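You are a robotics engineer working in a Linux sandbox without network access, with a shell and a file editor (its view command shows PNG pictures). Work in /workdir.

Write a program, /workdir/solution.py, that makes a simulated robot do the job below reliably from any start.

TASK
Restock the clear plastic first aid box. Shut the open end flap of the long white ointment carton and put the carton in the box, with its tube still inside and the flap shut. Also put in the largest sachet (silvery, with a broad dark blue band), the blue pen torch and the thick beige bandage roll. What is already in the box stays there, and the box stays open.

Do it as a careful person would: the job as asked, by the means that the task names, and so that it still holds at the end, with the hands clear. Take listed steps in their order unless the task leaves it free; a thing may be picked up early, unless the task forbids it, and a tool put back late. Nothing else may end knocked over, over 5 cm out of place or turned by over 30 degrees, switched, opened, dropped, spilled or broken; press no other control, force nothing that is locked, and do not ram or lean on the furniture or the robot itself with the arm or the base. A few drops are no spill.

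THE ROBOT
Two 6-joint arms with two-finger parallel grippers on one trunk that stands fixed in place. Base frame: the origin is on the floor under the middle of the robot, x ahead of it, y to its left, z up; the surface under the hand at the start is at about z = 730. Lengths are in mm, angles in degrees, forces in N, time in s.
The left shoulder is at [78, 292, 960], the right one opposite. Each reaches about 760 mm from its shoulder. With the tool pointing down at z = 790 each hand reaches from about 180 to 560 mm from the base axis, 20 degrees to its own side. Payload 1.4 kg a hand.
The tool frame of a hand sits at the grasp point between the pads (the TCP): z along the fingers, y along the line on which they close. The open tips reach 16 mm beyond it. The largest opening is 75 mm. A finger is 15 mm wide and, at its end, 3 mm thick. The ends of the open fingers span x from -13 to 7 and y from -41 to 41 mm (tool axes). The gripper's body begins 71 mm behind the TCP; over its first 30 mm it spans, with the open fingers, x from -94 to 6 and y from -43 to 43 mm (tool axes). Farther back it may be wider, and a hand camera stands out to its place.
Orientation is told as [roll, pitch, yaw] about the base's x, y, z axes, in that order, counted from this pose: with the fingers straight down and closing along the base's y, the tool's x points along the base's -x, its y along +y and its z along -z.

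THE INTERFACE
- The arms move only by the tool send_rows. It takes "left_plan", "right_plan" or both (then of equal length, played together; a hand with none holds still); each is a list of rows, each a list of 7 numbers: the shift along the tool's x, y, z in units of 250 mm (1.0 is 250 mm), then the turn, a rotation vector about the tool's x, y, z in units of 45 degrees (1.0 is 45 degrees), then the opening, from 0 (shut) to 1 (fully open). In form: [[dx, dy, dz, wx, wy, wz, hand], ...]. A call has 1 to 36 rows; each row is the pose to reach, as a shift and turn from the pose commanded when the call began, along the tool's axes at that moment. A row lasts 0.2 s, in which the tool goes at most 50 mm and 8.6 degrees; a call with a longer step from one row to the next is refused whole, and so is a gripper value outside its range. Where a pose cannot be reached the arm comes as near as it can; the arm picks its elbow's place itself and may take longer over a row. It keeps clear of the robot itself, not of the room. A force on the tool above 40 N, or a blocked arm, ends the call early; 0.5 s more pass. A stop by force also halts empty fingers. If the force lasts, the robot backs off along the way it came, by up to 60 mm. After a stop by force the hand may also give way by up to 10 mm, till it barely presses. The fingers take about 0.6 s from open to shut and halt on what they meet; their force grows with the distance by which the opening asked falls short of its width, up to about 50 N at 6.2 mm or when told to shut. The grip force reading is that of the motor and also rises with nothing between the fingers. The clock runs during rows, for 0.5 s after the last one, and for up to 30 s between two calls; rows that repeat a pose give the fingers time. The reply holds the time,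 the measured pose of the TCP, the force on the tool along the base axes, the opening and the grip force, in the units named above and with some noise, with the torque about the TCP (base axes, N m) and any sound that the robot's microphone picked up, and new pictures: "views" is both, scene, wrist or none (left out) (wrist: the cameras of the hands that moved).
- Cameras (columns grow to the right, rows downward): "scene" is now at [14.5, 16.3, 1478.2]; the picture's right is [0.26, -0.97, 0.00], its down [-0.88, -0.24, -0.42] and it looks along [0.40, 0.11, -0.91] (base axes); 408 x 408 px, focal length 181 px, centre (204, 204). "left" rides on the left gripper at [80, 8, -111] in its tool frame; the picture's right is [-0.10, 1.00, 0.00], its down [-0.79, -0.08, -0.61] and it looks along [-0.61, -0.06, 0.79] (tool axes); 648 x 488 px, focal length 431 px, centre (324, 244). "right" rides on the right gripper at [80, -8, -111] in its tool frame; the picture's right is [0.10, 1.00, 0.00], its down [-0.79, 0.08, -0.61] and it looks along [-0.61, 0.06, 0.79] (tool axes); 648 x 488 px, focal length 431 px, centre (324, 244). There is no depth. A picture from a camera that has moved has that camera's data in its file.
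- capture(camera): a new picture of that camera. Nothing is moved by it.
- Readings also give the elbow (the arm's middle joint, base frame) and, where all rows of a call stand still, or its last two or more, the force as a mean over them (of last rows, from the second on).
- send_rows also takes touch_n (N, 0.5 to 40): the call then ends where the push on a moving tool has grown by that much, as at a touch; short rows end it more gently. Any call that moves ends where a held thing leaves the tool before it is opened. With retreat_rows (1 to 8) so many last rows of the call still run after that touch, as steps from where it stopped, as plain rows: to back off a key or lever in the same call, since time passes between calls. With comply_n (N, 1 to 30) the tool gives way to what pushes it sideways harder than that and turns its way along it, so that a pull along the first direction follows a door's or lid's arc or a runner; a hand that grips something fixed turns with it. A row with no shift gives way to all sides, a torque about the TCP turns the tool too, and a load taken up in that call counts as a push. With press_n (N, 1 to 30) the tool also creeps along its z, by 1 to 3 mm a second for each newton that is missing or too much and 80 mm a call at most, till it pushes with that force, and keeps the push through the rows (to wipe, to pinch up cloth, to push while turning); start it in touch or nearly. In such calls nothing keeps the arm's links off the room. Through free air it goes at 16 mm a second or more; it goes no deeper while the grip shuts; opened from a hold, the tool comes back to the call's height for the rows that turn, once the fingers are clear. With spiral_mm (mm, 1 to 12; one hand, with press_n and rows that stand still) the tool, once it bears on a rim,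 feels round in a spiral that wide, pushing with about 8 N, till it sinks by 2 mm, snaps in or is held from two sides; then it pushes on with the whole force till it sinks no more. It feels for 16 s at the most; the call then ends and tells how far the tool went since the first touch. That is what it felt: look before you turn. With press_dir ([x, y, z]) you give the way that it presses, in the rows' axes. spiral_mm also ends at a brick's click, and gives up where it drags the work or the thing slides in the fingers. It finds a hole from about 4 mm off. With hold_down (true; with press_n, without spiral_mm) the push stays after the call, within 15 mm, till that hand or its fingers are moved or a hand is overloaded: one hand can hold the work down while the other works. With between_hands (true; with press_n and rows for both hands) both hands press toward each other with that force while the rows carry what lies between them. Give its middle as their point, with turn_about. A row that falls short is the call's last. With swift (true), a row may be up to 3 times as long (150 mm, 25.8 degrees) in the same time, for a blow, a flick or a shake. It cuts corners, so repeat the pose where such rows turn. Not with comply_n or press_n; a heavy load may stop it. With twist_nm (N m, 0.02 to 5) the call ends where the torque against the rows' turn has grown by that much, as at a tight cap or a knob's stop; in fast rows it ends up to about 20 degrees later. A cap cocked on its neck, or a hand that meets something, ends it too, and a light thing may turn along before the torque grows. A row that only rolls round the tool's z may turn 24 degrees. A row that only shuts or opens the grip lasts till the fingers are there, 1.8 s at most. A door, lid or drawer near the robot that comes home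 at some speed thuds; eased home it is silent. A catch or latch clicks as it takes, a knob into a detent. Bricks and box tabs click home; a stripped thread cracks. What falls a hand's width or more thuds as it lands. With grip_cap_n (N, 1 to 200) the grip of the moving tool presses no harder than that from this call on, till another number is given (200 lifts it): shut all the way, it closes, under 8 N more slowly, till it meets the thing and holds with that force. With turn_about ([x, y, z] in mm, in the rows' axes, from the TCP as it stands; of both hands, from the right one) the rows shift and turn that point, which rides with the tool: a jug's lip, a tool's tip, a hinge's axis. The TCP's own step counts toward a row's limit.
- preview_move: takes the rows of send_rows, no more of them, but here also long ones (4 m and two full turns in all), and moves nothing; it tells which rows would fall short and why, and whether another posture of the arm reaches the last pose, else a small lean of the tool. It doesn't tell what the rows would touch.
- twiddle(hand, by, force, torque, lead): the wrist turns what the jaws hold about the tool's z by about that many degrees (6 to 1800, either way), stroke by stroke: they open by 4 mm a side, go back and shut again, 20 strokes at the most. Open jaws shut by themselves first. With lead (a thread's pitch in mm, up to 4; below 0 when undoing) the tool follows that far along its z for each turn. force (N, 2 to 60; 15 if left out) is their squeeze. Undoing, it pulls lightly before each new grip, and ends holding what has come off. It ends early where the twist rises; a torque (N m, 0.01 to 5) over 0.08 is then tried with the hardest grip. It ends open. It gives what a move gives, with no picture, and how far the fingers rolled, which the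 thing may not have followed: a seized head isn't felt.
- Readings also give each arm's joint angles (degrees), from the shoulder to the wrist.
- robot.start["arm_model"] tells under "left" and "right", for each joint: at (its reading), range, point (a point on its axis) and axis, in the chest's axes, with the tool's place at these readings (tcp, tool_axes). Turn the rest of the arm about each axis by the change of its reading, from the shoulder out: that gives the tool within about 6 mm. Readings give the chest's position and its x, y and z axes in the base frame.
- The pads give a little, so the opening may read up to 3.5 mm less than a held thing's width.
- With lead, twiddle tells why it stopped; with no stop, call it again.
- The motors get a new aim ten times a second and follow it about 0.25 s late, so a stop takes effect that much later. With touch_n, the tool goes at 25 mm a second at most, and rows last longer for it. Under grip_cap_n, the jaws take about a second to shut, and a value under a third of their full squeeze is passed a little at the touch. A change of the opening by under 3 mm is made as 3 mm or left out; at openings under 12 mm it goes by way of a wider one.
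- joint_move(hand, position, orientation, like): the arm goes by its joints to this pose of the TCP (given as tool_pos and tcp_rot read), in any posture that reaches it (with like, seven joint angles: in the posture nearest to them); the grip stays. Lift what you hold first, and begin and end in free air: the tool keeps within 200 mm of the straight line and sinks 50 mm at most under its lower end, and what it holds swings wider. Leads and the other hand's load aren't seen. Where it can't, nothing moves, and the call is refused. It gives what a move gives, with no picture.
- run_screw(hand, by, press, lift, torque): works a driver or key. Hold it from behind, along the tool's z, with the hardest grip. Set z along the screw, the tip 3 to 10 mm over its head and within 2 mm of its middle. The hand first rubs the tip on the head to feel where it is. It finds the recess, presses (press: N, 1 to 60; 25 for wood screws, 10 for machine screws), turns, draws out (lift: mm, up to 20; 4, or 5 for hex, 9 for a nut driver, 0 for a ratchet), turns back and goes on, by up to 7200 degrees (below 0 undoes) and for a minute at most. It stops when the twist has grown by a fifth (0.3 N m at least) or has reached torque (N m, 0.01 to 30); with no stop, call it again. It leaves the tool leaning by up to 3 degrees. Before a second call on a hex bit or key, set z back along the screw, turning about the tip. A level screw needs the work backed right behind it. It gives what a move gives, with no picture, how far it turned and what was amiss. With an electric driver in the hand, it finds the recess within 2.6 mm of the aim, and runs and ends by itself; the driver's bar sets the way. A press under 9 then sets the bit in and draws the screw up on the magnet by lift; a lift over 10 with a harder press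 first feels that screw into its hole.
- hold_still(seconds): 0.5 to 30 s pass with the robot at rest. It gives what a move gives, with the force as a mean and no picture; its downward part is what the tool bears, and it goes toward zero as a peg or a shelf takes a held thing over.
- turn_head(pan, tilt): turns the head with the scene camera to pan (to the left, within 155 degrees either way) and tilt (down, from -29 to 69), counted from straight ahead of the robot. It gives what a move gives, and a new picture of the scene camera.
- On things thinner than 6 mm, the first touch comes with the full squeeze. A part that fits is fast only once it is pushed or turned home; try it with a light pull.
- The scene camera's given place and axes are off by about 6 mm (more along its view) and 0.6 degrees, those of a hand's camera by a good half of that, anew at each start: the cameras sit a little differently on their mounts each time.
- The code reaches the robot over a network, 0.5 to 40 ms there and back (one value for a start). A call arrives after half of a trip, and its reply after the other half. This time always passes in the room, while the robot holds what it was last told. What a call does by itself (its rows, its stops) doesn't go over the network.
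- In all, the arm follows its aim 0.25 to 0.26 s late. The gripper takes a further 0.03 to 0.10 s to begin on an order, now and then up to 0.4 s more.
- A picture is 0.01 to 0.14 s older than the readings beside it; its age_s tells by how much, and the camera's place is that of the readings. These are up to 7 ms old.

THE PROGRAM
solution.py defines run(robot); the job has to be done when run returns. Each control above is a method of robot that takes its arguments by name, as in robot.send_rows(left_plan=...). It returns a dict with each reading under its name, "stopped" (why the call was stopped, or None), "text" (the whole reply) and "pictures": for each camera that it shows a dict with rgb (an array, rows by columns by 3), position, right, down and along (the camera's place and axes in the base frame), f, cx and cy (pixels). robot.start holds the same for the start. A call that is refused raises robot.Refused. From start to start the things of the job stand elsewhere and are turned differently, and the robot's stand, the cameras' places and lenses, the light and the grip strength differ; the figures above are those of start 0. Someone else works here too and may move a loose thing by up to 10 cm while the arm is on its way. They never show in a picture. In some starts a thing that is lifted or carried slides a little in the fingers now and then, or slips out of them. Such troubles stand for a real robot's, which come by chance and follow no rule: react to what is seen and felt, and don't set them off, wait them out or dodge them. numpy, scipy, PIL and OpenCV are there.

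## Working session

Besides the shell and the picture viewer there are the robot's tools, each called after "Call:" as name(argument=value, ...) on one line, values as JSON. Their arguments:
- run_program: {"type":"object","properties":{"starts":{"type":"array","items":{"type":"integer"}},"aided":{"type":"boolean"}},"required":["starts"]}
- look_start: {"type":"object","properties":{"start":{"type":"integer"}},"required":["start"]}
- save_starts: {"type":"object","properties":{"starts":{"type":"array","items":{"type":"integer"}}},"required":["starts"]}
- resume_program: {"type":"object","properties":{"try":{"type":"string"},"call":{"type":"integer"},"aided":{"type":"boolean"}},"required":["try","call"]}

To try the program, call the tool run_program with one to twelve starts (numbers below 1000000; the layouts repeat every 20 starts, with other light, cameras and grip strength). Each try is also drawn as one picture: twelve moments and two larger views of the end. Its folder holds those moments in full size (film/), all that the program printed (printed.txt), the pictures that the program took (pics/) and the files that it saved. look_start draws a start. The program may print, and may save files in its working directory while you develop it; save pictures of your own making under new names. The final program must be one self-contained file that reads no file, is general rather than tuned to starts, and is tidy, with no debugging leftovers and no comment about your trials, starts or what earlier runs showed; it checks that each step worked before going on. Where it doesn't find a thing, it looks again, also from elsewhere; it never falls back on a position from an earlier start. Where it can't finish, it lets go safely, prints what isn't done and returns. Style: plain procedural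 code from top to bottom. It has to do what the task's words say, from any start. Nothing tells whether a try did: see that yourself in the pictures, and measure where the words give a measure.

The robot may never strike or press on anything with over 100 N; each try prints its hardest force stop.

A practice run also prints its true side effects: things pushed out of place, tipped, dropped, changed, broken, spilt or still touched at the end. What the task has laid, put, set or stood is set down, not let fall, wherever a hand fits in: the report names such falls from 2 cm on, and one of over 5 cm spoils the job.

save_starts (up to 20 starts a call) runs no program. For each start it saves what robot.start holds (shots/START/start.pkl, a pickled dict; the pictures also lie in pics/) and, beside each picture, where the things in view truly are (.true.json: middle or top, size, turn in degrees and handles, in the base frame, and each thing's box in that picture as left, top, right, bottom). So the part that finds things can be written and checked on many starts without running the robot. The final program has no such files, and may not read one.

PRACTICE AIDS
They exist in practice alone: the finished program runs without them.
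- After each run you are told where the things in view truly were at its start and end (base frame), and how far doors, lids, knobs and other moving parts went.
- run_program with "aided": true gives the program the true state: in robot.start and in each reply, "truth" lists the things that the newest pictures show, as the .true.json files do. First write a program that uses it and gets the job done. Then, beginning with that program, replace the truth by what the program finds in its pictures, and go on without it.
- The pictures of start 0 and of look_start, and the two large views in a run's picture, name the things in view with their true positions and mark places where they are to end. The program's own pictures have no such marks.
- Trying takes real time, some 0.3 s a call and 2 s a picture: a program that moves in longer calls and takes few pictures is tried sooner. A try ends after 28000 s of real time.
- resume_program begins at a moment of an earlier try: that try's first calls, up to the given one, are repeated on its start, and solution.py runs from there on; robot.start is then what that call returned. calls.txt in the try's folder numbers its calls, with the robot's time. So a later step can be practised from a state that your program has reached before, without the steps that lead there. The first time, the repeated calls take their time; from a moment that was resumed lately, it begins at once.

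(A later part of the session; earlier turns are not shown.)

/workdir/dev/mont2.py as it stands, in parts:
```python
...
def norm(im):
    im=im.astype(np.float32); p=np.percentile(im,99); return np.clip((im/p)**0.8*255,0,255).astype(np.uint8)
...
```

View /workdir/dev/w.png

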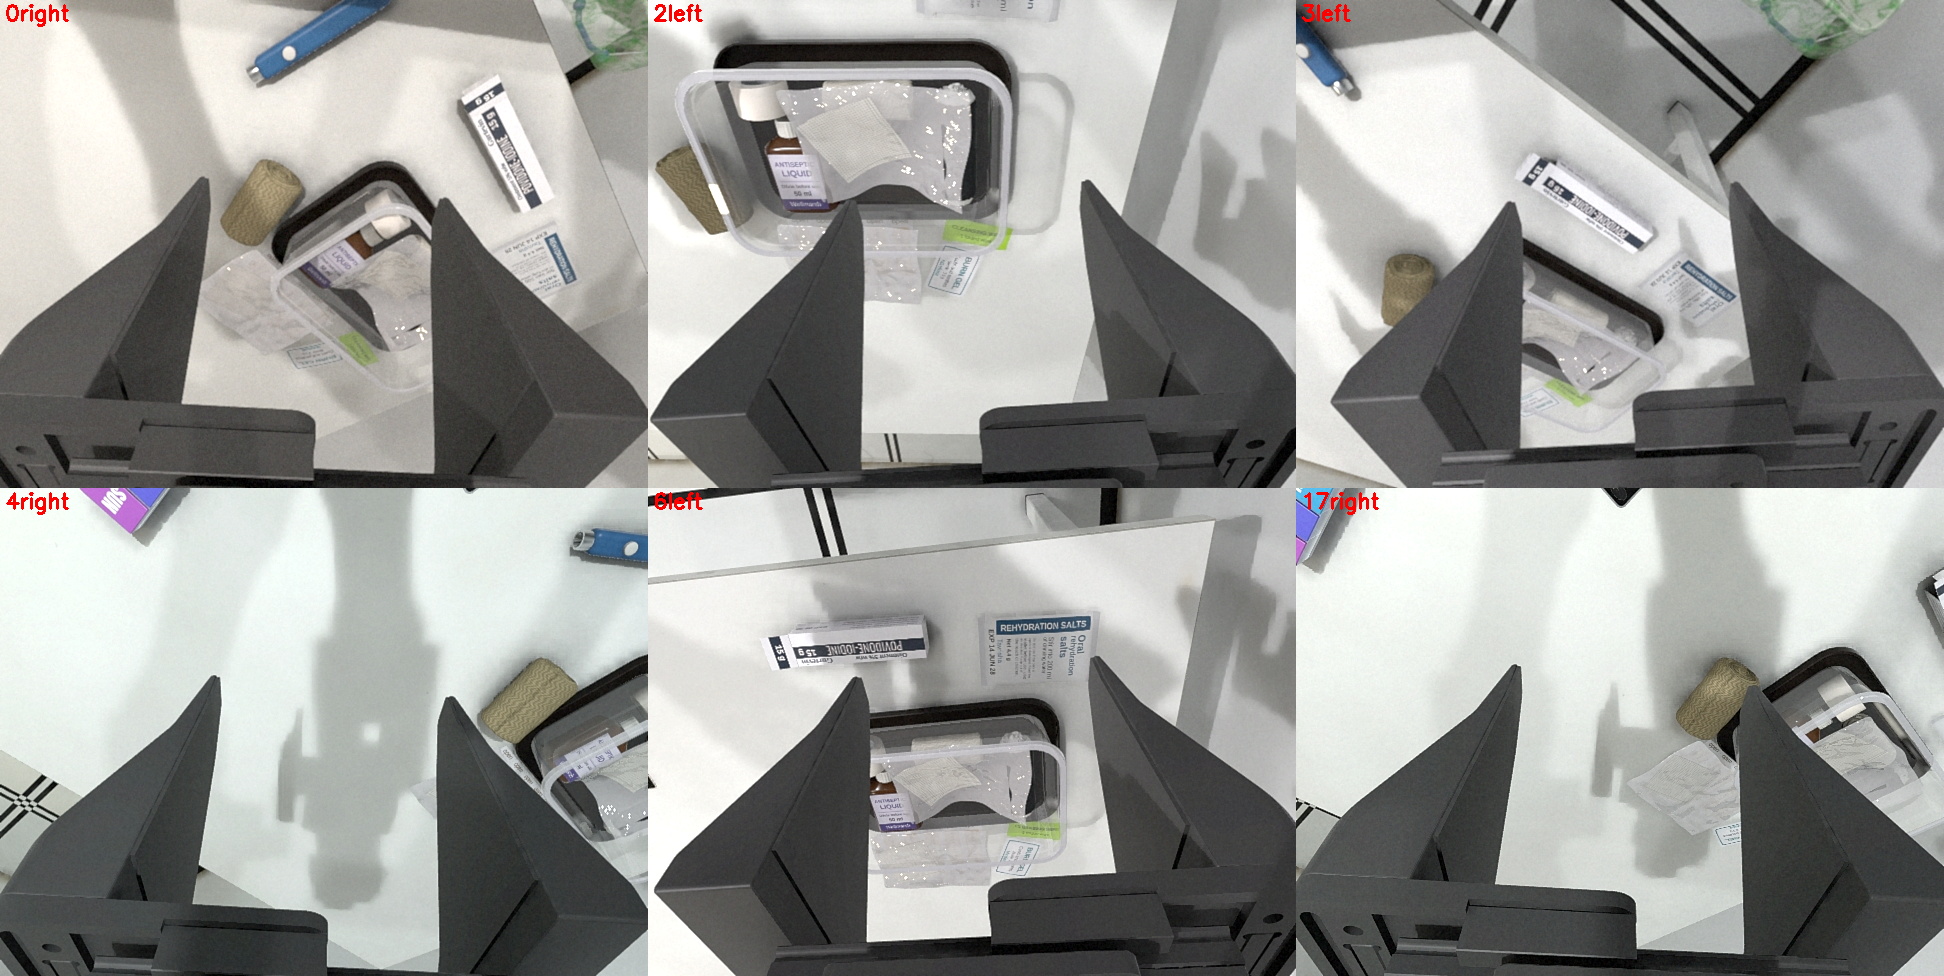

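```bash
cd /workdir; cat > dev/camerr.py <<'E'
import json,pickle,numpy as np
from scipy.spatial.transform import Rotation as Ro
from scipy.optimize import least_squares
def pts_of(t):
    n=t['name']
    if n=='ointment carton' and t['tilt']<3:
        s=np.array(t['size'])/2; R=Ro.from_euler('z',t['yaw'],degrees=True).as_matrix()
        return np.array([[a,b,c] for a in(-1,1) for b in(-1,1) for c in(-1,1)])*s@R.T+t['centre']
    if n=='rehydration salts sachet': return np.array(t['corners'])
    if n in('blister pack','pen torch','first aid lid','first aid box','antiseptic bottle_'):
        s=np.array(t['size'])/2; R=Ro.from_euler('z',t['yaw'],degrees=True).as_matrix()
        return np.array([[a,b,c] for a in(-1,1) for b in(-1,1) for c in(-1,1)])*s@R.T+t['centre']
    return None
def proj(P,pos,R,f,cx,cy):
    q=(P-pos)@R
    return np.c_[cx+f*q[:,0]/q[:,2],cy+f*q[:,1]/q[:,2]]
def fit(p,things,verbose=False,prior=20.):
    R0=np.c_[p['right'],p['down'],p['along']]; pos=np.array(p['position']); H,W=p['rgb'].shape[:2]
    obs=[(pts_of(t),np.array(t['box'],float),t['name']) for t in things if 'box' in t and pts_of(t) is not None]
    def res(x):
        R=Ro.from_rotvec(np.radians(x[3:])).as_matrix()@R0; r=[]
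        for P,b,n in obs:
            u=proj(P,pos+x[:3],R,p['f'],p['cx'],p['cy']); bb=np.r_[u.min(0),u.max(0)]
            ok=(b>1)&(b<np.array([W,H,W,H])-2)
            r+=list((bb-b)*ok)
        return np.r_[r,x[:3]/prior]
    s=least_squares(res,np.zeros(6),loss='soft_l1')
    if verbose:
        for i,o in enumerate(obs): print('   ',o[2],s.fun[4*i:4*i+4].round(1))
    return s.x,np.sqrt(np.mean(s.fun[:-3]**2)) if obs else 0,len(obs)
if __name__=='__main__':
  np.set_printoptions(suppress=True,linewidth=150)
  for s in range(20):
    d=pickle.load(open(f'shots/{s}/start.pkl','rb'))
    for c in ['left','right','scene']:
        th=json.load(open(f'shots/{s}/pics/000_{c}.true.json'))['things']
        x,r,n=fit(d['pictures'][c],th,verbose=s==0)
        print(s,c,x.round(1),round(r,1),n, d.get(c+'_joint angles',''))
E
python3 dev/camerr.py
```

```text
    ointment carton [-2.4  0.9 -0.6  0.4]
    first aid box [ -1.  -29.8  11.4  -1.3]
    rehydration salts sachet [ 0.1  0.9  0.1 -1.1]
    pen torch [-0.  -0.  20.4 66.7]
    first aid lid [ -2.3 -15.9  12.5   0.4]
0 left [-18.5  21.  -16.1  -3.3  -4.2  -0.1] 17.8 5 [24.8, 5.0, 0.0, 95.5, 79.6, 89.6, 24.7]
    ointment carton [-1.4  0.4 -1.1  2.9]
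    first aid box [ -3.3 -17.4  91.6  -1.2]
    rehydration salts sachet [ 1.1 -0.6 -0.6  0.4]
    pen torch [ 0.8 -0.   0.8 26. ]
    first aid lid [-4.5 -3.2 72.5  0.2]
0 right [-32.7  -6.1 -13.9   0.8  -3.1  -0.5] 27.1 5 [41.2, 10.8, 0.0, 88.8, 80.2, 89.5, 41.1]
    ointment carton [-0.1  0.3  0.6 -0.4]
    first aid box [-2.4 -0.1  5.4  4.8]
    rehydration salts sachet [ 0.5 -1.   0.2  1.3]
    pen torch [-0.2 -2.1 -0.3 -0.8]
    blister pack [-0.7 -3.  -0.1  3.4]
    first aid lid [-2.4 -0.1  2.6  2.2]
0 scene [-42.4  -0.1  15.8   0.6  -1.4  -0.1] 2.1 6 
1 left [-20.1   5.5   2.3  -1.5  -3.1  -1.4] 5.6 4 [-16.9, 4.5, 0.0, 96.1, 79.5, 90.0, -17.0]
1 right [-28.4  30.3 -24.6  -3.5  -4.1  -5.6] 5.5 5 [49.8, 29.2, 0.0, 63.5, 87.1, 90.2, 49.5]
1 scene [-24.1  -0.8   2.1  -0.2  -2.5   0.1] 2.0 6 
2 left [ 6.6 -8.8 17.3 -0.1  1.7  4.8] 5.1 3 [-29.2, 10.8, 0.0, 88.9, 80.2, 89.6, -29.0]
2 right [-61.3  15.1 -58.   -3.1 -11.5  -2.5] 6.5 4 [50.8, 31.0, 0.0, 61.1, 87.4, 90.2, 50.5]
2 scene [-22.3  -6.9  -2.6  -0.6  -2.3  -0.2] 1.5 7 
3 left [-22.   16.4  29.5   4.5   2.2  -6.7] 25.9 4 [44.4, 17.7, 0.0, 79.9, 82.1, 90.3, 44.2]
3 right [-28.7  56.7  29.7  -8.8  -1.3   0. ] 10.7 5 [0.3, 3.7, 0.0, 97.0, 78.5, 89.6, -0.3]
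3 scene [-17.   -8.2  11.1   0.3  -0.5   0. ] 3.5 4 
4 left [-6.4  6.7  6.3  2.3  0.5 -1.8] 9.2 4 [26.6, 8.0, 0.0, 91.9, 79.8, 90.3, 26.6]
4 right [ 119.8 -128.3    1.5   11.8   16.7    0.7] 25.0 3 [0.3, 3.8, 0.0, 96.8, 79.2, 89.6, -0.3]
4 scene [-28.8  -8.2   5.5  -0.4  -1.3   0.6] 2.2 5 
5 left [-10.   16.9  17.2   2.9   1.7  -3.4] 8.6 5 [41.2, 11.5, 0.0, 80.4, 86.6, 90.2, 41.0]
5 right [ 1.6 16.3 55.9 -6.6  4.5  0.2] 29.7 6 [27.7, 9.7, 0.0, 90.1, 79.9, 89.5, 27.5]
5 scene [-27.1 -14.3   8.6   1.   -1.5   0.3] 2.8 6 
6 left [ 0.4  1.2 -1.  -0.3  2.3 -0.2] 20.1 5 [7.5, 1.5, 0.0, 99.0, 78.9, 90.2, 7.4]
6 right [-14.   16.2  -7.3   2.1  -2.9  -4.7] 11.7 6 [47.9, 25.1, 0.0, 69.8, 85.6, 89.8, 47.5]
6 scene [-17.   -1.3   3.8  -0.8  -0.8  -0.4] 1.2 6 
7 left [-15.3  18.1  -1.8  -4.7  -1.2   2.8] 9.1 5 [27.4, 9.2, 0.0, 90.7, 80.1, 89.6, 27.2]
7 right [-18.9   5.3   8.   -4.2  -1.1  -1.1] 29.9 5 [43.6, 16.0, 0.0, 82.2, 81.5, 90.1, 43.5]
7 scene [-41.9   1.3  11.2  -0.2  -2.2  -0.2] 2.3 6 
8 left [-9.7 24.7 -7.2 -2.9 -1.4 -0.5] 4.9 4 [-1.5, 9.2, 0.0, 90.7, 80.0, 90.2, -2.2]
8 right [-14.1  -8.1 -23.3   2.   -5.    3.2] 13.3 6 [45.0, 19.1, 0.0, 78.3, 82.5, 89.8, 44.9]
8 scene [-25.4  -4.1  17.7   0.5  -0.6  -0. ] 1.1 5 
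9 left [-12.3  11.7   0.2  -2.8   0.    1.7] 24.2 5 [41.9, 12.4, 0.0, 86.8, 80.6, 89.7, 41.8]
9 right [-41.8  -6.  -14.2   2.6  -6.4  -2.1] 26.9 4 [27.8, 10.1, 0.0, 89.9, 80.7, 89.8, 27.7]
9 scene [-30.7  -2.5   4.8   0.3  -1.5   0.4] 2.9 5 
10 left [-15.6  -9.2  13.1   0.5  -1.4  -0.3] 23.4 4 [44.1, 17.1, 0.0, 80.7, 81.9, 89.8, 43.9]
10 right [-53.3  41.6  32.6  -6.1  -5.8  -0.9] 10.3 5 [0.0, 3.8, 0.0, 97.1, 79.1, 90.4, -0.4]
10 scene [-35.2  -4.1   3.7   0.9  -2.3   0.9] 2.7 4 
11 left [-22.9   9.    3.2  -0.5  -3.8  -5.5] 7.2 4 [28.1, 10.7, 0.0, 88.9, 80.4, 90.5, 28.1]
11 right [ 5.3 13.6 44.1 -2.1  1.8  0.1] 22.5 5 [25.5, 6.4, 0.0, 93.9, 79.6, 89.7, 25.6]
11 scene [-12.5  -7.8   1.1   0.5  -1.    0.5] 1.7 5 
12 left [-16.5   1.3  -7.3   0.6  -4.2  -2. ] 4.7 5 [24.8, 4.7, 0.0, 95.8, 79.4, 90.5, 24.7]
12 right [-12.3 -28.1 -17.2   4.3  -3.    5.4] 8.9 6 [45.0, 19.0, 0.0, 78.4, 82.6, 89.7, 44.8]
12 scene [-13.6 -16.    9.8   2.   -1.6  -0. ] 2.5 5 
13 left [-13.1  26.7  -7.6  -2.4  -2.4  -3. ] 8.5 4 [30.2, 14.1, 0.0, 84.7, 81.1, 89.7, 30.1]
13 right [-38.1 -15.1  -2.8   0.8  -2.    0.9] 27.0 4 [28.6, 11.4, 0.0, 88.1, 80.3, 89.6, 28.4]
13 scene [-30.9   4.8  12.   -1.2  -1.4  -0.4] 1.8 6 
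14 left [-9.7 17.5 -2.2 -0.  -0.2  0. ] 9.3 5 [27.2, 8.8, 0.0, 91.0, 80.0, 90.2, 27.0]
14 right [-23.2  -2.8  -7.8  -1.5  -1.9  -0.5] 26.3 5 [42.8, 14.4, 0.0, 84.3, 81.0, 89.6, 42.6]
14 scene [-49.7   6.4   5.4  -0.4  -1.9  -0.9] 3.0 6 
15 left [-6.9 12.9  7.4  2.4  1.9 -2.1] 29.0 5 [32.0, 17.2, 0.0, 80.5, 81.6, 90.1, 31.7]
15 right [-16.5  13.4  28.3  -3.4  -1.5   1.9] 12.5 5 [27.3, 9.9, 0.0, 84.3, 85.8, 89.7, 27.2]
15 scene [-63.   -0.3   8.9   1.1  -3.   -2.1] 2.2 6 
16 left [-7.8 -3.5 -0.9  0.3  0.2  0.7] 6.6 5 [-0.9, -7.8, 0.0, 108.1, 79.6, 90.4, -0.9]
16 right [-16.9  10.6 -16.4  -3.4  -3.2   2.9] 8.3 5 [49.3, 28.4, 0.0, 64.9, 86.4, 89.6, 49.2]
16 scene [-34.1 -12.3  -5.6   0.7  -2.4  -0.2] 2.0 6 
17 left [-22.2  -3.9 -17.1  -1.2  -3.7   0.1] 7.4 4 [31.7, 17.0, 0.0, 81.0, 82.0, 89.7, 31.6]
17 right [-84.7  47.8  31.2  -8.7 -12.3  -5.3] 23.9 4 [-0.2, 4.6, 0.0, 96.3, 80.1, 89.3, -0.7]
17 scene [-19.7  -6.5   4.    0.3  -1.4  -0. ] 2.2 5 
18 left [  5.7 -11.7  -1.4   3.    1.8   3.8] 4.4 5 [22.9, 2.0, 0.0, 93.4, 83.9, 89.5, 22.8]
18 right [-17.  -26.9 -16.9   1.2  -3.4   2.3] 10.1 6 [44.9, 18.6, 0.0, 78.8, 82.4, 89.6, 44.7]
18 scene [-7.7  3.6  8.1  0.  -0.1  0.1] 1.4 5 
19 left [-13.8  20.5  -9.1  -2.   -1.7   0.8] 7.9 5 [43.0, 15.6, 0.0, 76.6, 87.5, 90.3, 42.8]
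19 right [-39.  -11.   -5.8   2.4  -2.8  -2.9] 6.3 4 [15.2, 12.1, 0.0, 87.2, 80.6, 89.6, 15.1]
19 scene [-43.1  -7.1   9.2   0.2  -1.9   0.6] 3.0 6 
```

```bash
cd /workdir; cat > dev/lib0.py <<'E'
import numpy as np, cv2, pickle
from scipy.spatial.transform import Rotation as Ro
np.set_printoptions(suppress=True,precision=1,linewidth=160)
DOWN=np.diag([-1.,1.,-1.])
def rot(rpy): return Ro.from_euler('xyz',rpy,degrees=True).as_matrix()@DOWN
def rpy(R): return Ro.from_matrix(R@DOWN).as_euler('xyz',degrees=True)
def rvec(R): return np.degrees(Ro.from_matrix(R).as_rotvec())
def turn(v): return Ro.from_rotvec(np.radians(v)).as_matrix()
S={}
LOG=[]
def init(robot):
    S['r']=robot; S['last']=robot.start
    for h in('left','right'):
        S[h]=[np.array(robot.start[h+'_tool_pos'],float),rot(robot.start[h+'_tcp_rot']),robot.start[h+'_width']/75]
    LOG.append(robot.start)
def meas(h): return np.array(S['last'][h+'_tool_pos']),rot(S['last'][h+'_tcp_rot'])
def note(r):
    S['last']=r; LOG.append(r); return r
def rows_to(h,p,R,g,step=30,astep=7,hold=0):
    p0,R0,g0=S[h]; d=R0.T@(np.array(p)-p0); w=rvec(R0.T@R)
    n=int(max(1,np.ceil(np.linalg.norm(d)/step),np.ceil(np.linalg.norm(w)/astep)))
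    rows=[list(d*k/n/250)+list(w*k/n/45)+[g] for k in range(1,n+1)]
    return rows+[rows[-1]]*hold
def move(h,p,R=None,g=None,step=30,astep=7,hold=0,quiet=False,**kw):
    R=S[h][1] if R is None else R; g=S[h][2] if g is None else g
    rows=rows_to(h,p,R,g,step,astep,hold)
    assert len(rows)<=36,len(rows)
    r=note(S['r'].send_rows(**{h+'_plan':[[float(x) for x in q] for q in rows]},**kw))
    S[h]=[np.array(p,float),R,g]
    m,Rm=meas(h)
    if not quiet: print(len(LOG)-1,h,'cmd',np.array(p,float),'err',m-p,'rerr',rvec(Rm@R.T),'F',r[h+'_wrist_force'],'w',r[h+'_width'],r[h+'_finger_force'],'q',r[h+'_joint angles'],r['stopped'], [l for l in r['text'].split('\n') if not l.startswith(('left_','right_','clock','chest','head','truth'))])
    if r['stopped']: S[h][0],S[h][1]=m,Rm
    return r
def save(name='log.pkl'): pickle.dump(LOG,open(name,'wb'))
E
cat dev/lib0.py > solution.py; cat >> solution.py <<'E'
def run(robot):
    init(robot)
    T={t['name']:t for t in robot.start['truth']} if isinstance(robot.start['truth'],list) else robot.start['truth']
    print(T.keys())
    move('right',[250,-330,1000],rot([0,0,0]))
    r=move('left',[250,330,1000],rot([0,0,0]),views='scene')
    print(r['text'][:3000])
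    # right hand looks into the open end of the carton
    f=np.array([367,90,750.])
    for yaw,pitch,back,z in [(90,0,60,850),(90,-30,50,800),(90,-45,70,780),(60,-30,60,800),(0,0,40,800)]:
        d=np.array([np.cos(np.radians(yaw)),np.sin(np.radians(yaw)),0])
        p=f-d*back; p[2]=z
        move('right',p+[0,0,40],rot([0,pitch,yaw]))
        move('right',p,views='wrist',hold=2)
    move('right',[250,-330,1000],rot([0,0,0]))
    for p,o in [([400,314,800],[0,0,0]),([400,314,780],[0,-30,0]),([400,314,800],[0,0,-90]),([368,154,800],[0,0,-90]),([368,154,800],[0,0,0]),([480,211,900],[0,0,0]),([480,211,900],[0,20,0])]:
        move('left',np.array(p)+[0,0,80],rot(o))
        move('left',p,views='wrist',hold=2)
        move('left',np.array(p)+[0,0,80],rot(o))
    save()
E
```

```text
(no output)
```

Call:
run_program(starts=[6], aided=true)

```text
start 6: the program ran to its end; ended at 56 s after 34 calls; force stops 0; side effects: none; picture: runs/003_start6/film.png
truly, at the start (base frame, mm): carton flap middle [367.0, 83.0, 758.0], turned to 100.0 degrees (shut 0.0, open 150.0); ointment carton middle [368.0, 154.0, 742.0], turned -91.0 degrees; first aid box middle [536.0, 211.0, 770.0], turned 1.0 degrees; rehydration salts sachet middle [400.0, 314.0, 732.0]; pen torch middle [397.0, -135.0, 738.0], turned -20.0 degrees; crepe bandage middle [580.0, 48.0, 750.0]; gauze bandage middle [494.0, 217.0, 751.0]; torch key middle [419.0, -143.0, 748.0], slid to -0.0 (shut 0.0, open 2.0); clear plastic bag middle [530.0, 229.0, 761.0]; surgical tape roll middle [489.0, 130.0, 757.0], turned 90.0 degrees; gauze swab middle [527.0, 202.0, 757.0], its own corners [[510.0, 157.0, 769.0], [572.0, 185.0, 751.0], [545.0, 247.0, 750.0], [483.0, 221.0, 771.0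]], 100% lying open; cotton wool roll middle [537.0, 288.0, 753.0]; bottle cap middle [516.0, 145.0, 750.0], turned 91.0 degrees; first aid lid middle [536.0, 210.0, 736.0], turned -179.0 degrees; antiseptic bottle middle [555.0, 145.0, 750.0], turned 91.0 degrees; blister pack middle [500.0, -170.0, 732.0], turned 0.0 degrees
truly, at the end (base frame, mm): carton flap middle [367.0, 83.0, 758.0], turned to 100.0 degrees (shut 0.0, open 150.0); ointment carton middle [368.0, 154.0, 742.0], turned -91.0 degrees; first aid box middle [536.0, 211.0, 770.0], turned 1.0 degrees; rehydration salts sachet middle [400.0, 314.0, 732.0]; pen torch middle [397.0, -135.0, 738.0], turned -20.0 degrees; crepe bandage middle [580.0, 48.0, 750.0]; clear plastic bag middle [530.0, 229.0, 761.0]; gauze swab middle [527.0, 202.0, 757.0], its own corners [[510.0, 157.0, 769.0], [572.0, 185.0, 751.0], [545.0, 247.0, 750.0], [483.0, 221.0, 771.0]], 100% lying open; gauze bandage middle [494.0, 217.0, 751.0]; surgical tape roll middle [489.0, 130.0, 757.0], turned 90.0 degrees; bottle cap middle [516.0, 145.0, 750.0], turned 91.0 degrees; cotton wool roll middle [537.0, 288.0, 753.0]; first aid lid middle [536.0, 210.0, 736.0], turned -179.0 degrees; antiseptic bottle middle [555.0, 145.0, 750.0], turned 91.0 degrees; plaster strip middle [668.0, 172.0, 731.0], its own corners [[625.0, 106.0, 731.0], [711.0, 106.0, 731.0], [711.0, 238.0, 731.0], [625.0, 238.0, 730.0]], 100% lying open; wipe sachet middle [644.0, 307.0, 732.0]
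truly, parts that move: carton flap turns from 0 (shut) to 150 (open) degrees: 100 at the start, 100 to 100 on the way, 100 at the end; torch key slides from 0 (shut) to 2 (open) mm: -0 at the start, -0 to -0 on the way, -0 at the end; tweezer arm turns from 0 (shut) to 2 (open) degrees: -0 at the start, -0 to -0 on the way, -0 at the end
80.] err [-2.6  1.3 -4.1] rerr [-0.1  1.  -0.1] F [-0.1, 0.1, -2.5] w 75.0 0.1 q [31.4, 23.5, 0.0, 100.3, 57.1, 89.4, -58.7] None ["left joints allow a turn about the tool's z of: [50.0, -180.0]"]
26 left cmd [368. 154. 880.] err [ 1.  -0.4  0.4] rerr [-0.2 -0.1 -0.5] F [3.8, -1.6, 0.6] w 75.0 0.0 q [22.5, 27.2, 0.0, 93.7, 59.0, 89.9, 22.0] None ["left joints allow a turn about the tool's z of: [150.0, -90.0]"]
27 left cmd [368. 154. 800.] err [ 4.6 -2.2  5.2] rerr [-0.4 -0.7 -0.4] F [-0.4, -0.4, 1.2] w 75.0 0.0 q [22.6, 34.1, 0.0, 101.4, 43.7, 89.9, 22.2] None ["left joints allow a turn about the tool's z of: [150.0, -90.0]"]
28 left cmd [368. 154. 880.] err [-2.4  0.9 -4.3] rerr [ 0.2  0.8 -0.4] F [-2.2, -0.1, -2.7] w 75.0 0.0 q [22.5, 27.6, 0.0, 94.3, 58.9, 89.9, 22.2] None ["left joints allow a turn about the tool's z of: [150.0, -90.0]"]
29 left cmd [480. 211. 980.] err [ -3.9 -14.8 -22.7] rerr [-1.1 -4.8  0.3] F [-7.8, 1.0, -4.6] w 75.0 0.1 q [12.7, 44.2, 0.0, 47.9, 83.0, 90.0, 12.9] None ['left hand out of reach, approached as far as the arm can: row 5 (row 5: joint 4 at its end (1 is at the shoulder); short by 7.0 mm and 0.0 degrees)', "left joints allow a turn about the tool's z of: [130.0, -100.0]"]
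30 left cmd [480. 211. 900.] err [-22.5 -11.5 -26.9] rerr [0.2 0.7 0.2] F [7.8, -2.3, 0.2] w 75.0 0.1 q [12.8, 44.8, 0.0, 66.9, 69.0, 90.0, 13.0] None ["left joints allow a turn about the tool's z of: [130.0, -100.0]"]
31 left cmd [480. 211. 980.] err [ -5.7 -13.3 -19.8] rerr [-1.1 -4.9  0.3] F [-9.3, 1.5, -5.0] w 75.0 0.1 q [12.6, 43.4, 0.0, 48.5, 83.0, 90.0, 12.8] None ["left joints allow a turn about the tool's z of: [130.0, -100.0]"]
32 left cmd [480. 211. 980.] err [ -5.7 -13.3 -21. ] rerr [ -1.  -24.8   0.4] F [-3.7, 0.6, -2.4] w 75.0 0.0 q [12.6, 43.6, 0.0, 48.5, 83.0, 90.0, 12.8] None ['left hand out of reach, approached as far as the arm can: row 1 (row 1: joint 4 at its end (1 is at the shoulder); short by 1.0 mm and 6.0 degrees)', "left joints allow a turn about the tool's z of: [130.0, -100.0]"]
33 left cmd [480. 211. 900.] err [  5.2 -12.6 -11.1] rerr [ -0.2 -21.1   0.1] F [-0.2, -1.0, 1.5] w 75.0 0.1 q [12.2, 50.3, 0.0, 53.1, 75.5, 90.0, 12.4] None ["left joints allow a turn about the tool's z of: [130.0, -110.0]"]
34 left cmd [480. 211. 980.] err [ -5.1 -13.6 -31.8] rerr [ -0.7 -23.3   0.1] F [-8.4, 2.1, -5.8] w 75.0 0.1 q [12.6, 45.3, 0.0, 48.2, 83.0, 90.0, 12.6] None ["left joints allow a turn about the tool's z of: [130.0, -100.0]"]
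```

```bash
cd /workdir; ls runs/003_start6 runs/003_start6/pics runs/003_start6/film; cut -c1-330 runs/003_start6/printed.txt | head -60; head -5 runs/003_start6/calls.txt | cut -c1-300
```

```text
runs/003_start6:
calls.txt
film
film.png
log.pkl
pics
printed.txt
solution.py

runs/003_start6/film:
00_0s.png
01_4s.png
02_10s.png
03_15s.png
04_21s.png
05_26s.png
06_32s.png
07_38s.png
08_43s.png
09_49s.png
10_55s.png
11_56s.png

runs/003_start6/pics:
000_left.json
000_left.png
000_right.json
000_right.png
000_scene.json
000_scene.png
002_scene.json
002_scene.png
004_right.json
004_right.png
007_right.json
007_right.png
009_right.json
009_right.png
012_right.json
012_right.png
014_right.json
014_right.png
019_left.json
019_left.png
022_left.json
022_left.png
026_left.json
026_left.png
030_left.json
030_left.png
034_left.json
034_left.png
038_left.json
038_left.png
041_left.json
041_left.png
dict_keys(['carton flap', 'ointment carton', 'first aid box', 'rehydration salts sachet', 'pen torch', 'crepe bandage', 'gauze bandage', 'torch key', 'clear plastic bag', 'surgical tape roll', 'gauze swab', 'cotton wool roll', 'bottle cap', 'first aid lid', 'antiseptic bottle', 'blister pack'])
1 right cmd [ 250. -330. 1000.] err [ 2.4 -0.3  0.2] rerr [-0.5  0.1 -0.6] F [2.9, 0.8, 0.6] w 75.0 0.1 q [-7.1, -7.2, 0.0, 106.8, 80.5, 90.5, -6.5] None ["right joints allow a turn about the tool's z of: [130.0, -120.0]"]
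2 left cmd [ 250.  330. 1000.] err [ 2.3  1.2 -0.8] rerr [ 0.1 -0.1  0.2] F [3.3, -1.2, 1.5] w 75.0 0.1 q [-7.5, -7.4, 0.0, 107.1, 80.1, 90.1, -7.3] None ["left joints allow a turn about the tool's z of: [120.0, -130.0]"]
clock: 3.9
left_tool_pos: [252.3, 331.2, 999.2]
left_tcp_rot: [0.1, -0.1, 0.2]
left_wrist_force: [3.3, -1.2, 1.5]
left_torque: [0.05, -0.02, 0.01]
left_width: 75.0
left_finger_force: 0.1
left_joint angles: [-7.5, -7.4, 0.0, 107.1, 80.1, 90.1, -7.3]
left_elbow: [46.1, 298.0, 1222.1]
right_tool_pos: [252.3, -330.3, 1000.2]
right_tcp_rot: [-0.5, 0.1, -0.6]
right_wrist_force: [1.9, 0.9, 1.7]
right_torque: [-0.04, -0.04, -0.05]
right_width: 75.0
right_finger_force: 0.0
right_joint angles: [-7.1, -7.2, 0.0, 106.8, 80.5, 90.5, -6.4]
right_elbow: [46.8, -298.1, 1222.0]
left joints allow a turn about the tool's z of: [120.0, -130.0]
chest position: [0.3, -0.2, 959.8]
chest axes: [[1.0, 0.0, 0.0], [0.0, 1.0, 0.0], [0.0, 0.0, 1.0]]
head pan, tilt: [6.7, 63.6]
3 right cmd [367.  30. 890.] err [ 0.7 -1.1  4.3] rerr [ 0.5 -0.3 -0.4] F [-1.0, -1.4, 0.8] w 75.0 0.1 q [50.4, 52.4, 0.0, 48.2, 78.7, 89.9, -39.2] None ["right joints allow a turn about the tool's z of: [160.0, -80.0]"]
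4 right cmd [367.  30. 850.] err [2.6 1.7 7.1] rerr [ 0.7 -0.5 -0.4] F [-0.2, -0.4, 1.7] w 75.0 0.1 q [50.5, 53.3, 0.0, 54.9, 70.9, 89.9, -39.1] None ["right joints allow a turn about the tool's z of: [160.0, -80.0]"]
5 right cmd [367.  40. 840.] err [ 0.6  0.4 -5.4] rerr [-0.7  0.4 -0.4] F [4.5, 4.8, -1.0] w 75.0 0.0 q [44.0, 35.2, 0.0, 93.3, 30.3, 69.3, -41.6] None ["right joints allow a turn about the tool's z of: [160.0, -70.0]"]
6 right cmd [367.  40. 800.] err [2.  2.1 6.3] rerr [ 0.2 -0.7 -0.4] F [-0.6, 0.2, 0.8] w 75.0 0.1 q [44.0, 37.6, 0.0, 96.9, 22.9, 69.4, -41.6] None ["right joints allow a turn about the tool's z of: [160.0, -70.0]"]
7 right cmd [367.  20. 820.] err [-1.5 -0.1 -4. ] rerr [-0.7  0.2 -0.3] F [3.7, 3.3, -1.5] w 75.0 0.1 q [37.6, 30.0, 0.0, 112.9, 6.3, 56.5, -42.5] None ["right joints allow a turn about the tool's z of: [170.0, -70.0]"]
8 right cmd [367.  20. 780.] err [1.3 1.2 4.7] rerr [-0.2 -0.4 -0.4] F [-0.5, 0.2, 2.0] w 75.0 0.1 q [37.5, 34.8, 0.0, 114.5, -1.0, 56.4, -42.5] None ["right joints allow a turn about the tool's z of: [170.0, -70.0]"]
9 right cmd [337.  38. 840.] err [-0.9 -1.8 -6.2] rerr [-0.6  0.3  0.3] F [2.6, 1.8, -2.0] w 75.0 0.0 q [49.5, 27.1, 0.0, 107.6, 16.4, 84.7, -9.5] None ["right joints allow a turn about the tool's z of: [130.0, -110.0]"]
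10 right cmd [337.  38. 800.] err [0.5 0.8 5.4] rerr [ 0.4 -0.3  0.2] F [0.5, 0.2, 2.3] w 75.0 0.0 q [49.6, 30.6, 0.0, 110.4, 9.0, 84.8, -9.2] None ["right joints allow a turn about the tool's z of: [130.0, -110.0]"]
11 right cmd [327.  90. 840.] err [0.2 0.  3.5] rerr [ 0.2 -0.6  0.3] F [-6.5, -7.2, -0.4] w 75.0 0.1 q [51.5, 58.5, 0.0, 48.3, 72.6, 90.4, 51.3] None ["right joints allow a turn about the tool's z of: [60.0, -170.0]"]
12 right cmd [327.  90. 800.] err [1.3 2.4 5.2] rerr [ 0.5 -0.7  0.3] F [-0.7, 0.2, 2.3] w 75.0 0.1 q [51.6, 60.6, 0.0, 53.0, 65.6, 90.2, 51.3] None ["right joints allow a turn about the tool's z of: [60.0, -170.0]"]
13 right cmd [ 250. -330. 1000.] err [ 0.1 -3.2 -1.5] rerr [-0.5  0.7 -0.4] F [3.1, 1.2, 0.1] w 75.0 0.1 q [-7.8, -7.1, 0.0, 107.2, 80.6, 90.6, -7.3] None ["right joints allow a turn about the tool's z of: [130.0, -120.0]"]
14 left cmd [400. 314. 880.] err [-1.7  2.1  2.1] rerr [ 0.1 -0.2 -0.2] F [-6.6, -0.2, -0.9] w 75.0 0.0 q [-2.4, 27.1, 0.0, 93.4, 59.3, 90.1, -2.5] None ["left joints allow a turn about the tool's z of: [120.0, -120.0]"]
15 left cmd [400. 314. 800.] err [3.2 0.9 4.3] rerr [ 0.1 -0.9 -0.1] F [0.5, 0.9, 1.3] w 75.0 0.1 q [-2.1, 34.4, 0.0, 101.0, 43.7, 90.1, -2.3] None ["left joints allow a turn about the tool's z of: [120.0, -120.0]"]
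16 left cmd [400. 314. 880.] err [-2.5  0.5 -6.2] rerr [ 0.1  0.8 -0.1] F [-1.2, 0.7, -0.9] w 75.0 0.0 q [-2.1, 28.4, 0.0, 93.6, 58.9, 90.1, -2.2] None ["left joints allow a turn about the tool's z of: [120.0, -120.0]"]
17 left cmd [400. 314. 860.] err [ 0.9  0.  -1.6] rerr [0.1 0.4 0. ] F [6.2, -1.6, -1.1] w 75.0 0.0 q [-2.7, 5.8, 0.0, 129.9, 14.7, 88.7, -2.4] None ["left joints allow a turn about the tool's z of: [120.0, -120.0]"]
18 left cmd [400. 314. 780.] err [2.7 1.1 3.8] rerr [ 0.1 -0.8  0.1] F [0.1, -0.4, 1.9] w 75.0 0.0 q [-2.8, 18.1, 0.0, 137.4, -6.3, 88.7, -2.4] None ["left joints allow a turn about the tool's z of: [120.0, -120.0]"]
19 left cmd [400. 314. 860.] err [-3.  -0.1 -6.5] rerr [-0.   0.7  0.1] F [1.2, -0.1, -3.9] w 75.0 0.0 q [-2.7, 5.9, 0.0, 131.0, 13.9, 88.7, -2.3] None ["left joints allow a turn about the tool's z of: [120.0, -120.0]"]
20 left cmd [400. 314. 880.] err [-2.2  0.1 -0.1] rerr [-0.4  0.1  0.5] F [-6.3, 0.9, -1.1] w 75.0 0.2 q [4.9, 18.6, 0.0, 106.0, 55.5, 89.6, -84.7] None ["left joints allow a turn about the tool's z of: [30.0, -210.0]"]
21 left cmd [400. 314. 800.] err [ 2.7 -0.3  3.8] rerr [-0.5 -0.7  0.2] F [-0.5, 0.4, 0.8] w 75.0 0.1 q [4.9, 26.8, 0.0, 113.8, 38.6, 89.6, -84.9] None ["left joints allow a turn about the tool's z of: [30.0, -210.0]"]
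22 left cmd [400. 314. 880.] err [-3.3 -0.4 -5.6] rerr [-0.3  0.9  0.1] F [-2.1, 0.3, -2.1] w 75.0 0.1 q [4.9, 19.4, 0.0, 106.3, 55.2, 89.6, -84.9] None ["left joints allow a turn about the tool's z of: [30.0, -210.0]"]
23 left cmd [368. 154. 880.] err [-2.1 -0.7  1.3] rerr [-0.6  0.1 -0.3] F [-6.2, 4.7, -1.2] w 75.0 0.0 q [31.7, 22.4, 0.0, 100.3, 57.0, 89.4, -58.6] None ["left joints allow a turn about the tool's z of: [60.0, -180.0]"]
24 left cmd [368. 154. 800.] err [ 2.6 -3.   4.3] rerr [-0.9 -0.4 -0.2] F [-0.1, -0.5, 1.7] w 75.0 0.0 q [31.6, 30.5, 0.0, 107.6, 41.1, 89.4, -58.6] None ["left joints allow a turn about the tool's z of: [60.0, -180.0]"]
25 left cmd [368. 154. 880.] err [-2.6  1.3 -4.1] rerr [-0.1  1.  -0.1] F [-0.1, 0.1, -2.5] w 75.0 0.1 q [31.4, 23.5, 0.0, 100.3, 57.1, 89.4, -58.7] None ["left joints allow a turn about the tool's z of: [50.0, -180.0]"]
26 left cmd [368. 154. 880.] err [ 1.  -0.4  0.4] rerr [-0.2 -0.1 -0.5] F [3.8, -1.6, 0.6] w 75.0 0.0 q [22.5, 27.2, 0.0, 93.7, 59.0, 89.9, 22.0] None ["left joints allow a turn about the tool's z of: [150.0, -90.0]"]
27 left cmd [368. 154. 800.] err [ 4.6 -2.2  5.2] rerr [-0.4 -0.7 -0.4] F [-0.4, -0.4, 1.2] w 75.0 0.0 q [22.6, 34.1, 0.0, 101.4, 43.7, 89.9, 22.2] None ["left joints allow a turn about the tool's z of: [150.0, -90.0]"]
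28 left cmd [368. 154. 880.] err [-2.4  0.9 -4.3] rerr [ 0.2  0.8 -0.4] F [-2.2, -0.1, -2.7] w 75.0 0.0 q [22.5, 27.6, 0.0, 94.3, 58.9, 89.9, 22.2] None ["left joints allow a turn about the tool's z of: [150.0, -90.0]"]
29 left cmd [480. 211. 980.] err [ -3.9 -14.8 -22.7] rerr [-1.1 -4.8  0.3] F [-7.8, 1.0, -4.6] w 75.0 0.1 q [12.7, 44.2, 0.0, 47.9, 83.0, 90.0, 12.9] None ['left hand out of reach, approached as far as the arm can: row 5 (row 5: joint 4 at its end (1 is at the shoulder); short by 7.0 mm and 0.0 degrees)', "left joints allow a tu
30 left cmd [480. 211. 900.] err [-22.5 -11.5 -26.9] rerr [0.2 0.7 0.2] F [7.8, -2.3, 0.2] w 75.0 0.1 q [12.8, 44.8, 0.0, 66.9, 69.0, 90.0, 13.0] None ["left joints allow a turn about the tool's z of: [130.0, -100.0]"]
31 left cmd [480. 211. 980.] err [ -5.7 -13.3 -19.8] rerr [-1.1 -4.9  0.3] F [-9.3, 1.5, -5.0] w 75.0 0.1 q [12.6, 43.4, 0.0, 48.5, 83.0, 90.0, 12.8] None ["left joints allow a turn about the tool's z of: [130.0, -100.0]"]
32 left cmd [480. 211. 980.] err [ -5.7 -13.3 -21. ] rerr [ -1.  -24.8   0.4] F [-3.7, 0.6, -2.4] w 75.0 0.0 q [12.6, 43.6, 0.0, 48.5, 83.0, 90.0, 12.8] None ['left hand out of reach, approached as far as the arm can: row 1 (row 1: joint 4 at its end (1 is at the shoulder); short by 1.0 mm and 6.0 degrees)', "left joints allow a
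33 left cmd [480. 211. 900.] err [  5.2 -12.6 -11.1] rerr [ -0.2 -21.1   0.1] F [-0.2, -1.0, 1.5] w 75.0 0.1 q [12.2, 50.3, 0.0, 53.1, 75.5, 90.0, 12.4] None ["left joints allow a turn about the tool's z of: [130.0, -110.0]"]
34 left cmd [480. 211. 980.] err [ -5.1 -13.6 -31.8] rerr [ -0.7 -23.3   0.1] F [-8.4, 2.1, -5.8] w 75.0 0.1 q [12.6, 45.3, 0.0, 48.2, 83.0, 90.0, 12.6] None ["left joints allow a turn about the tool's z of: [130.0, -100.0]"]
1 2.8 s send_rows
2 3.9 s send_rows
3 7.2 s send_rows
4 8.5 s send_rows
5 10.0 s send_rows
```

View /workdir/runs/003_start6/film.png

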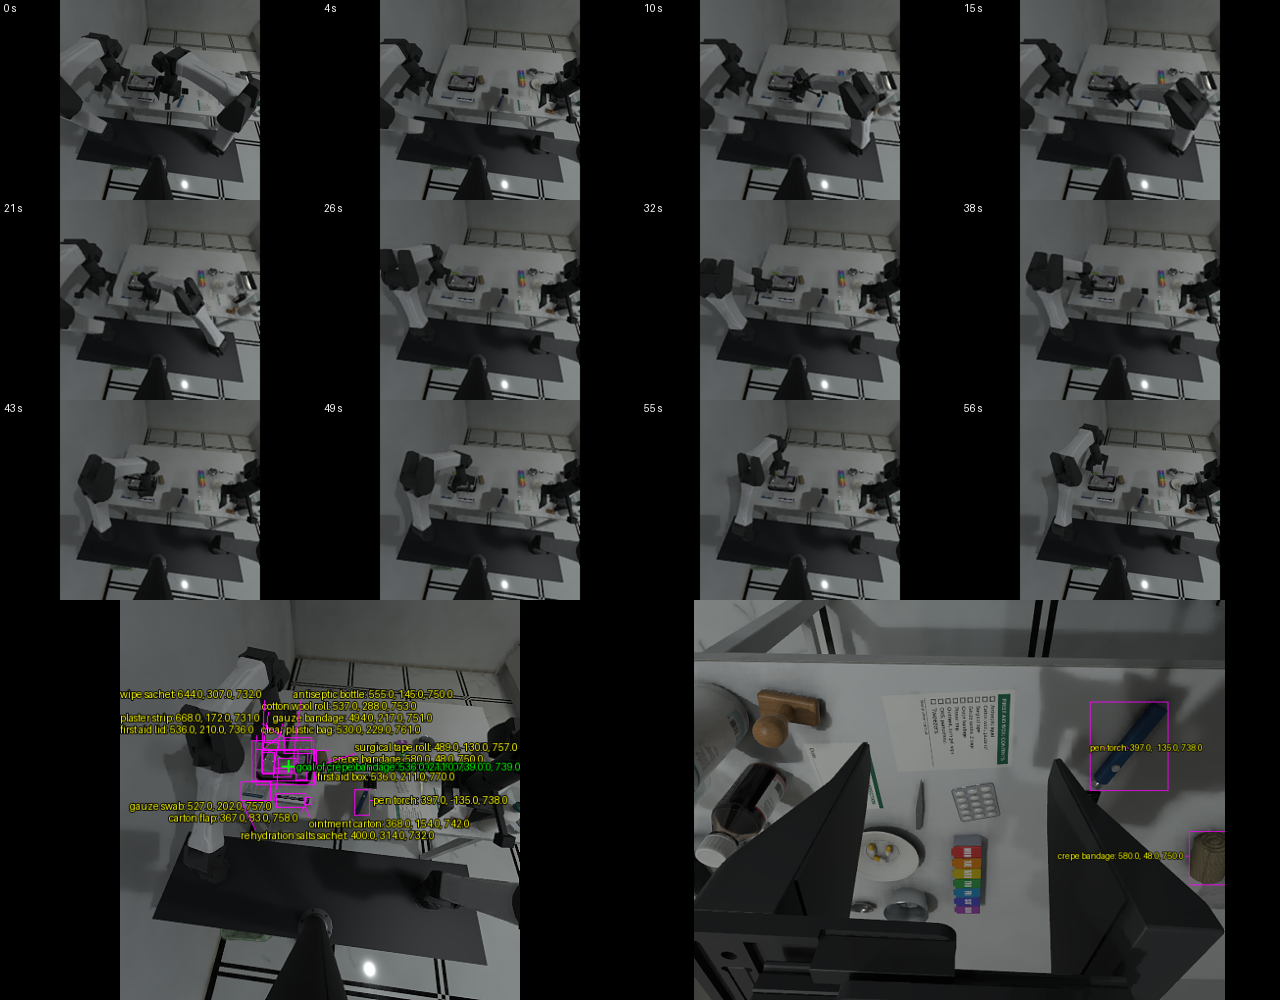

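```bash
cd /workdir; cat > dev/m.py <<'E'
#!/usr/bin/env python3
# montage: m.py out cols scale files...
import sys,cv2,numpy as np,os
def norm(im):
    im=im.astype(np.float32); p=np.percentile(im,99); return np.clip((im/p)**0.8*255,0,255).astype(np.uint8)
def montage(ims,cols,scale=1.,labels=None):
    out=[]
    H=max(i.shape[0] for i in ims); W=max(i.shape[1] for i in ims)
    for k,i in enumerate(ims):
        if i.ndim==2: i=np.dstack([i]*3)
        c=np.zeros((H,W,3),np.uint8); c[:i.shape[0],:i.shape[1]]=i
        if scale!=1: c=cv2.resize(c,None,fx=scale,fy=scale,interpolation=cv2.INTER_AREA if scale<1 else cv2.INTER_CUBIC)
        if labels: cv2.putText(c,str(labels[k]),(3,14),0,0.45,(0,0,255),1,cv2.LINE_AA)
        out.append(c)
    while len(out)%cols: out.append(np.zeros_like(out[0]))
    return np.vstack([np.hstack(out[i:i+cols]) for i in range(0,len(out),cols)])
if __name__=='__main__':
    fs=sys.argv[4:]
    cv2.imwrite(sys.argv[1],montage([norm(cv2.imread(f)) for f in fs],int(sys.argv[2]),float(sys.argv[3]),[os.path.basename(f)[:-4] for f in fs]))
E
cd runs/003_start6/pics; python3 /workdir/dev/m.py /workdir/dev/a.png 3 1 004_right.png 007_right.png 009_right.png 012_right.png 014_right.png 002_scene.png;  python3 /workdir/dev/m.py /workdir/dev/b.png 3 1 019_left.png 022_left.png 026_left.png 030_left.png 034_left.png 041_left.png
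```

```text
(no output)
```

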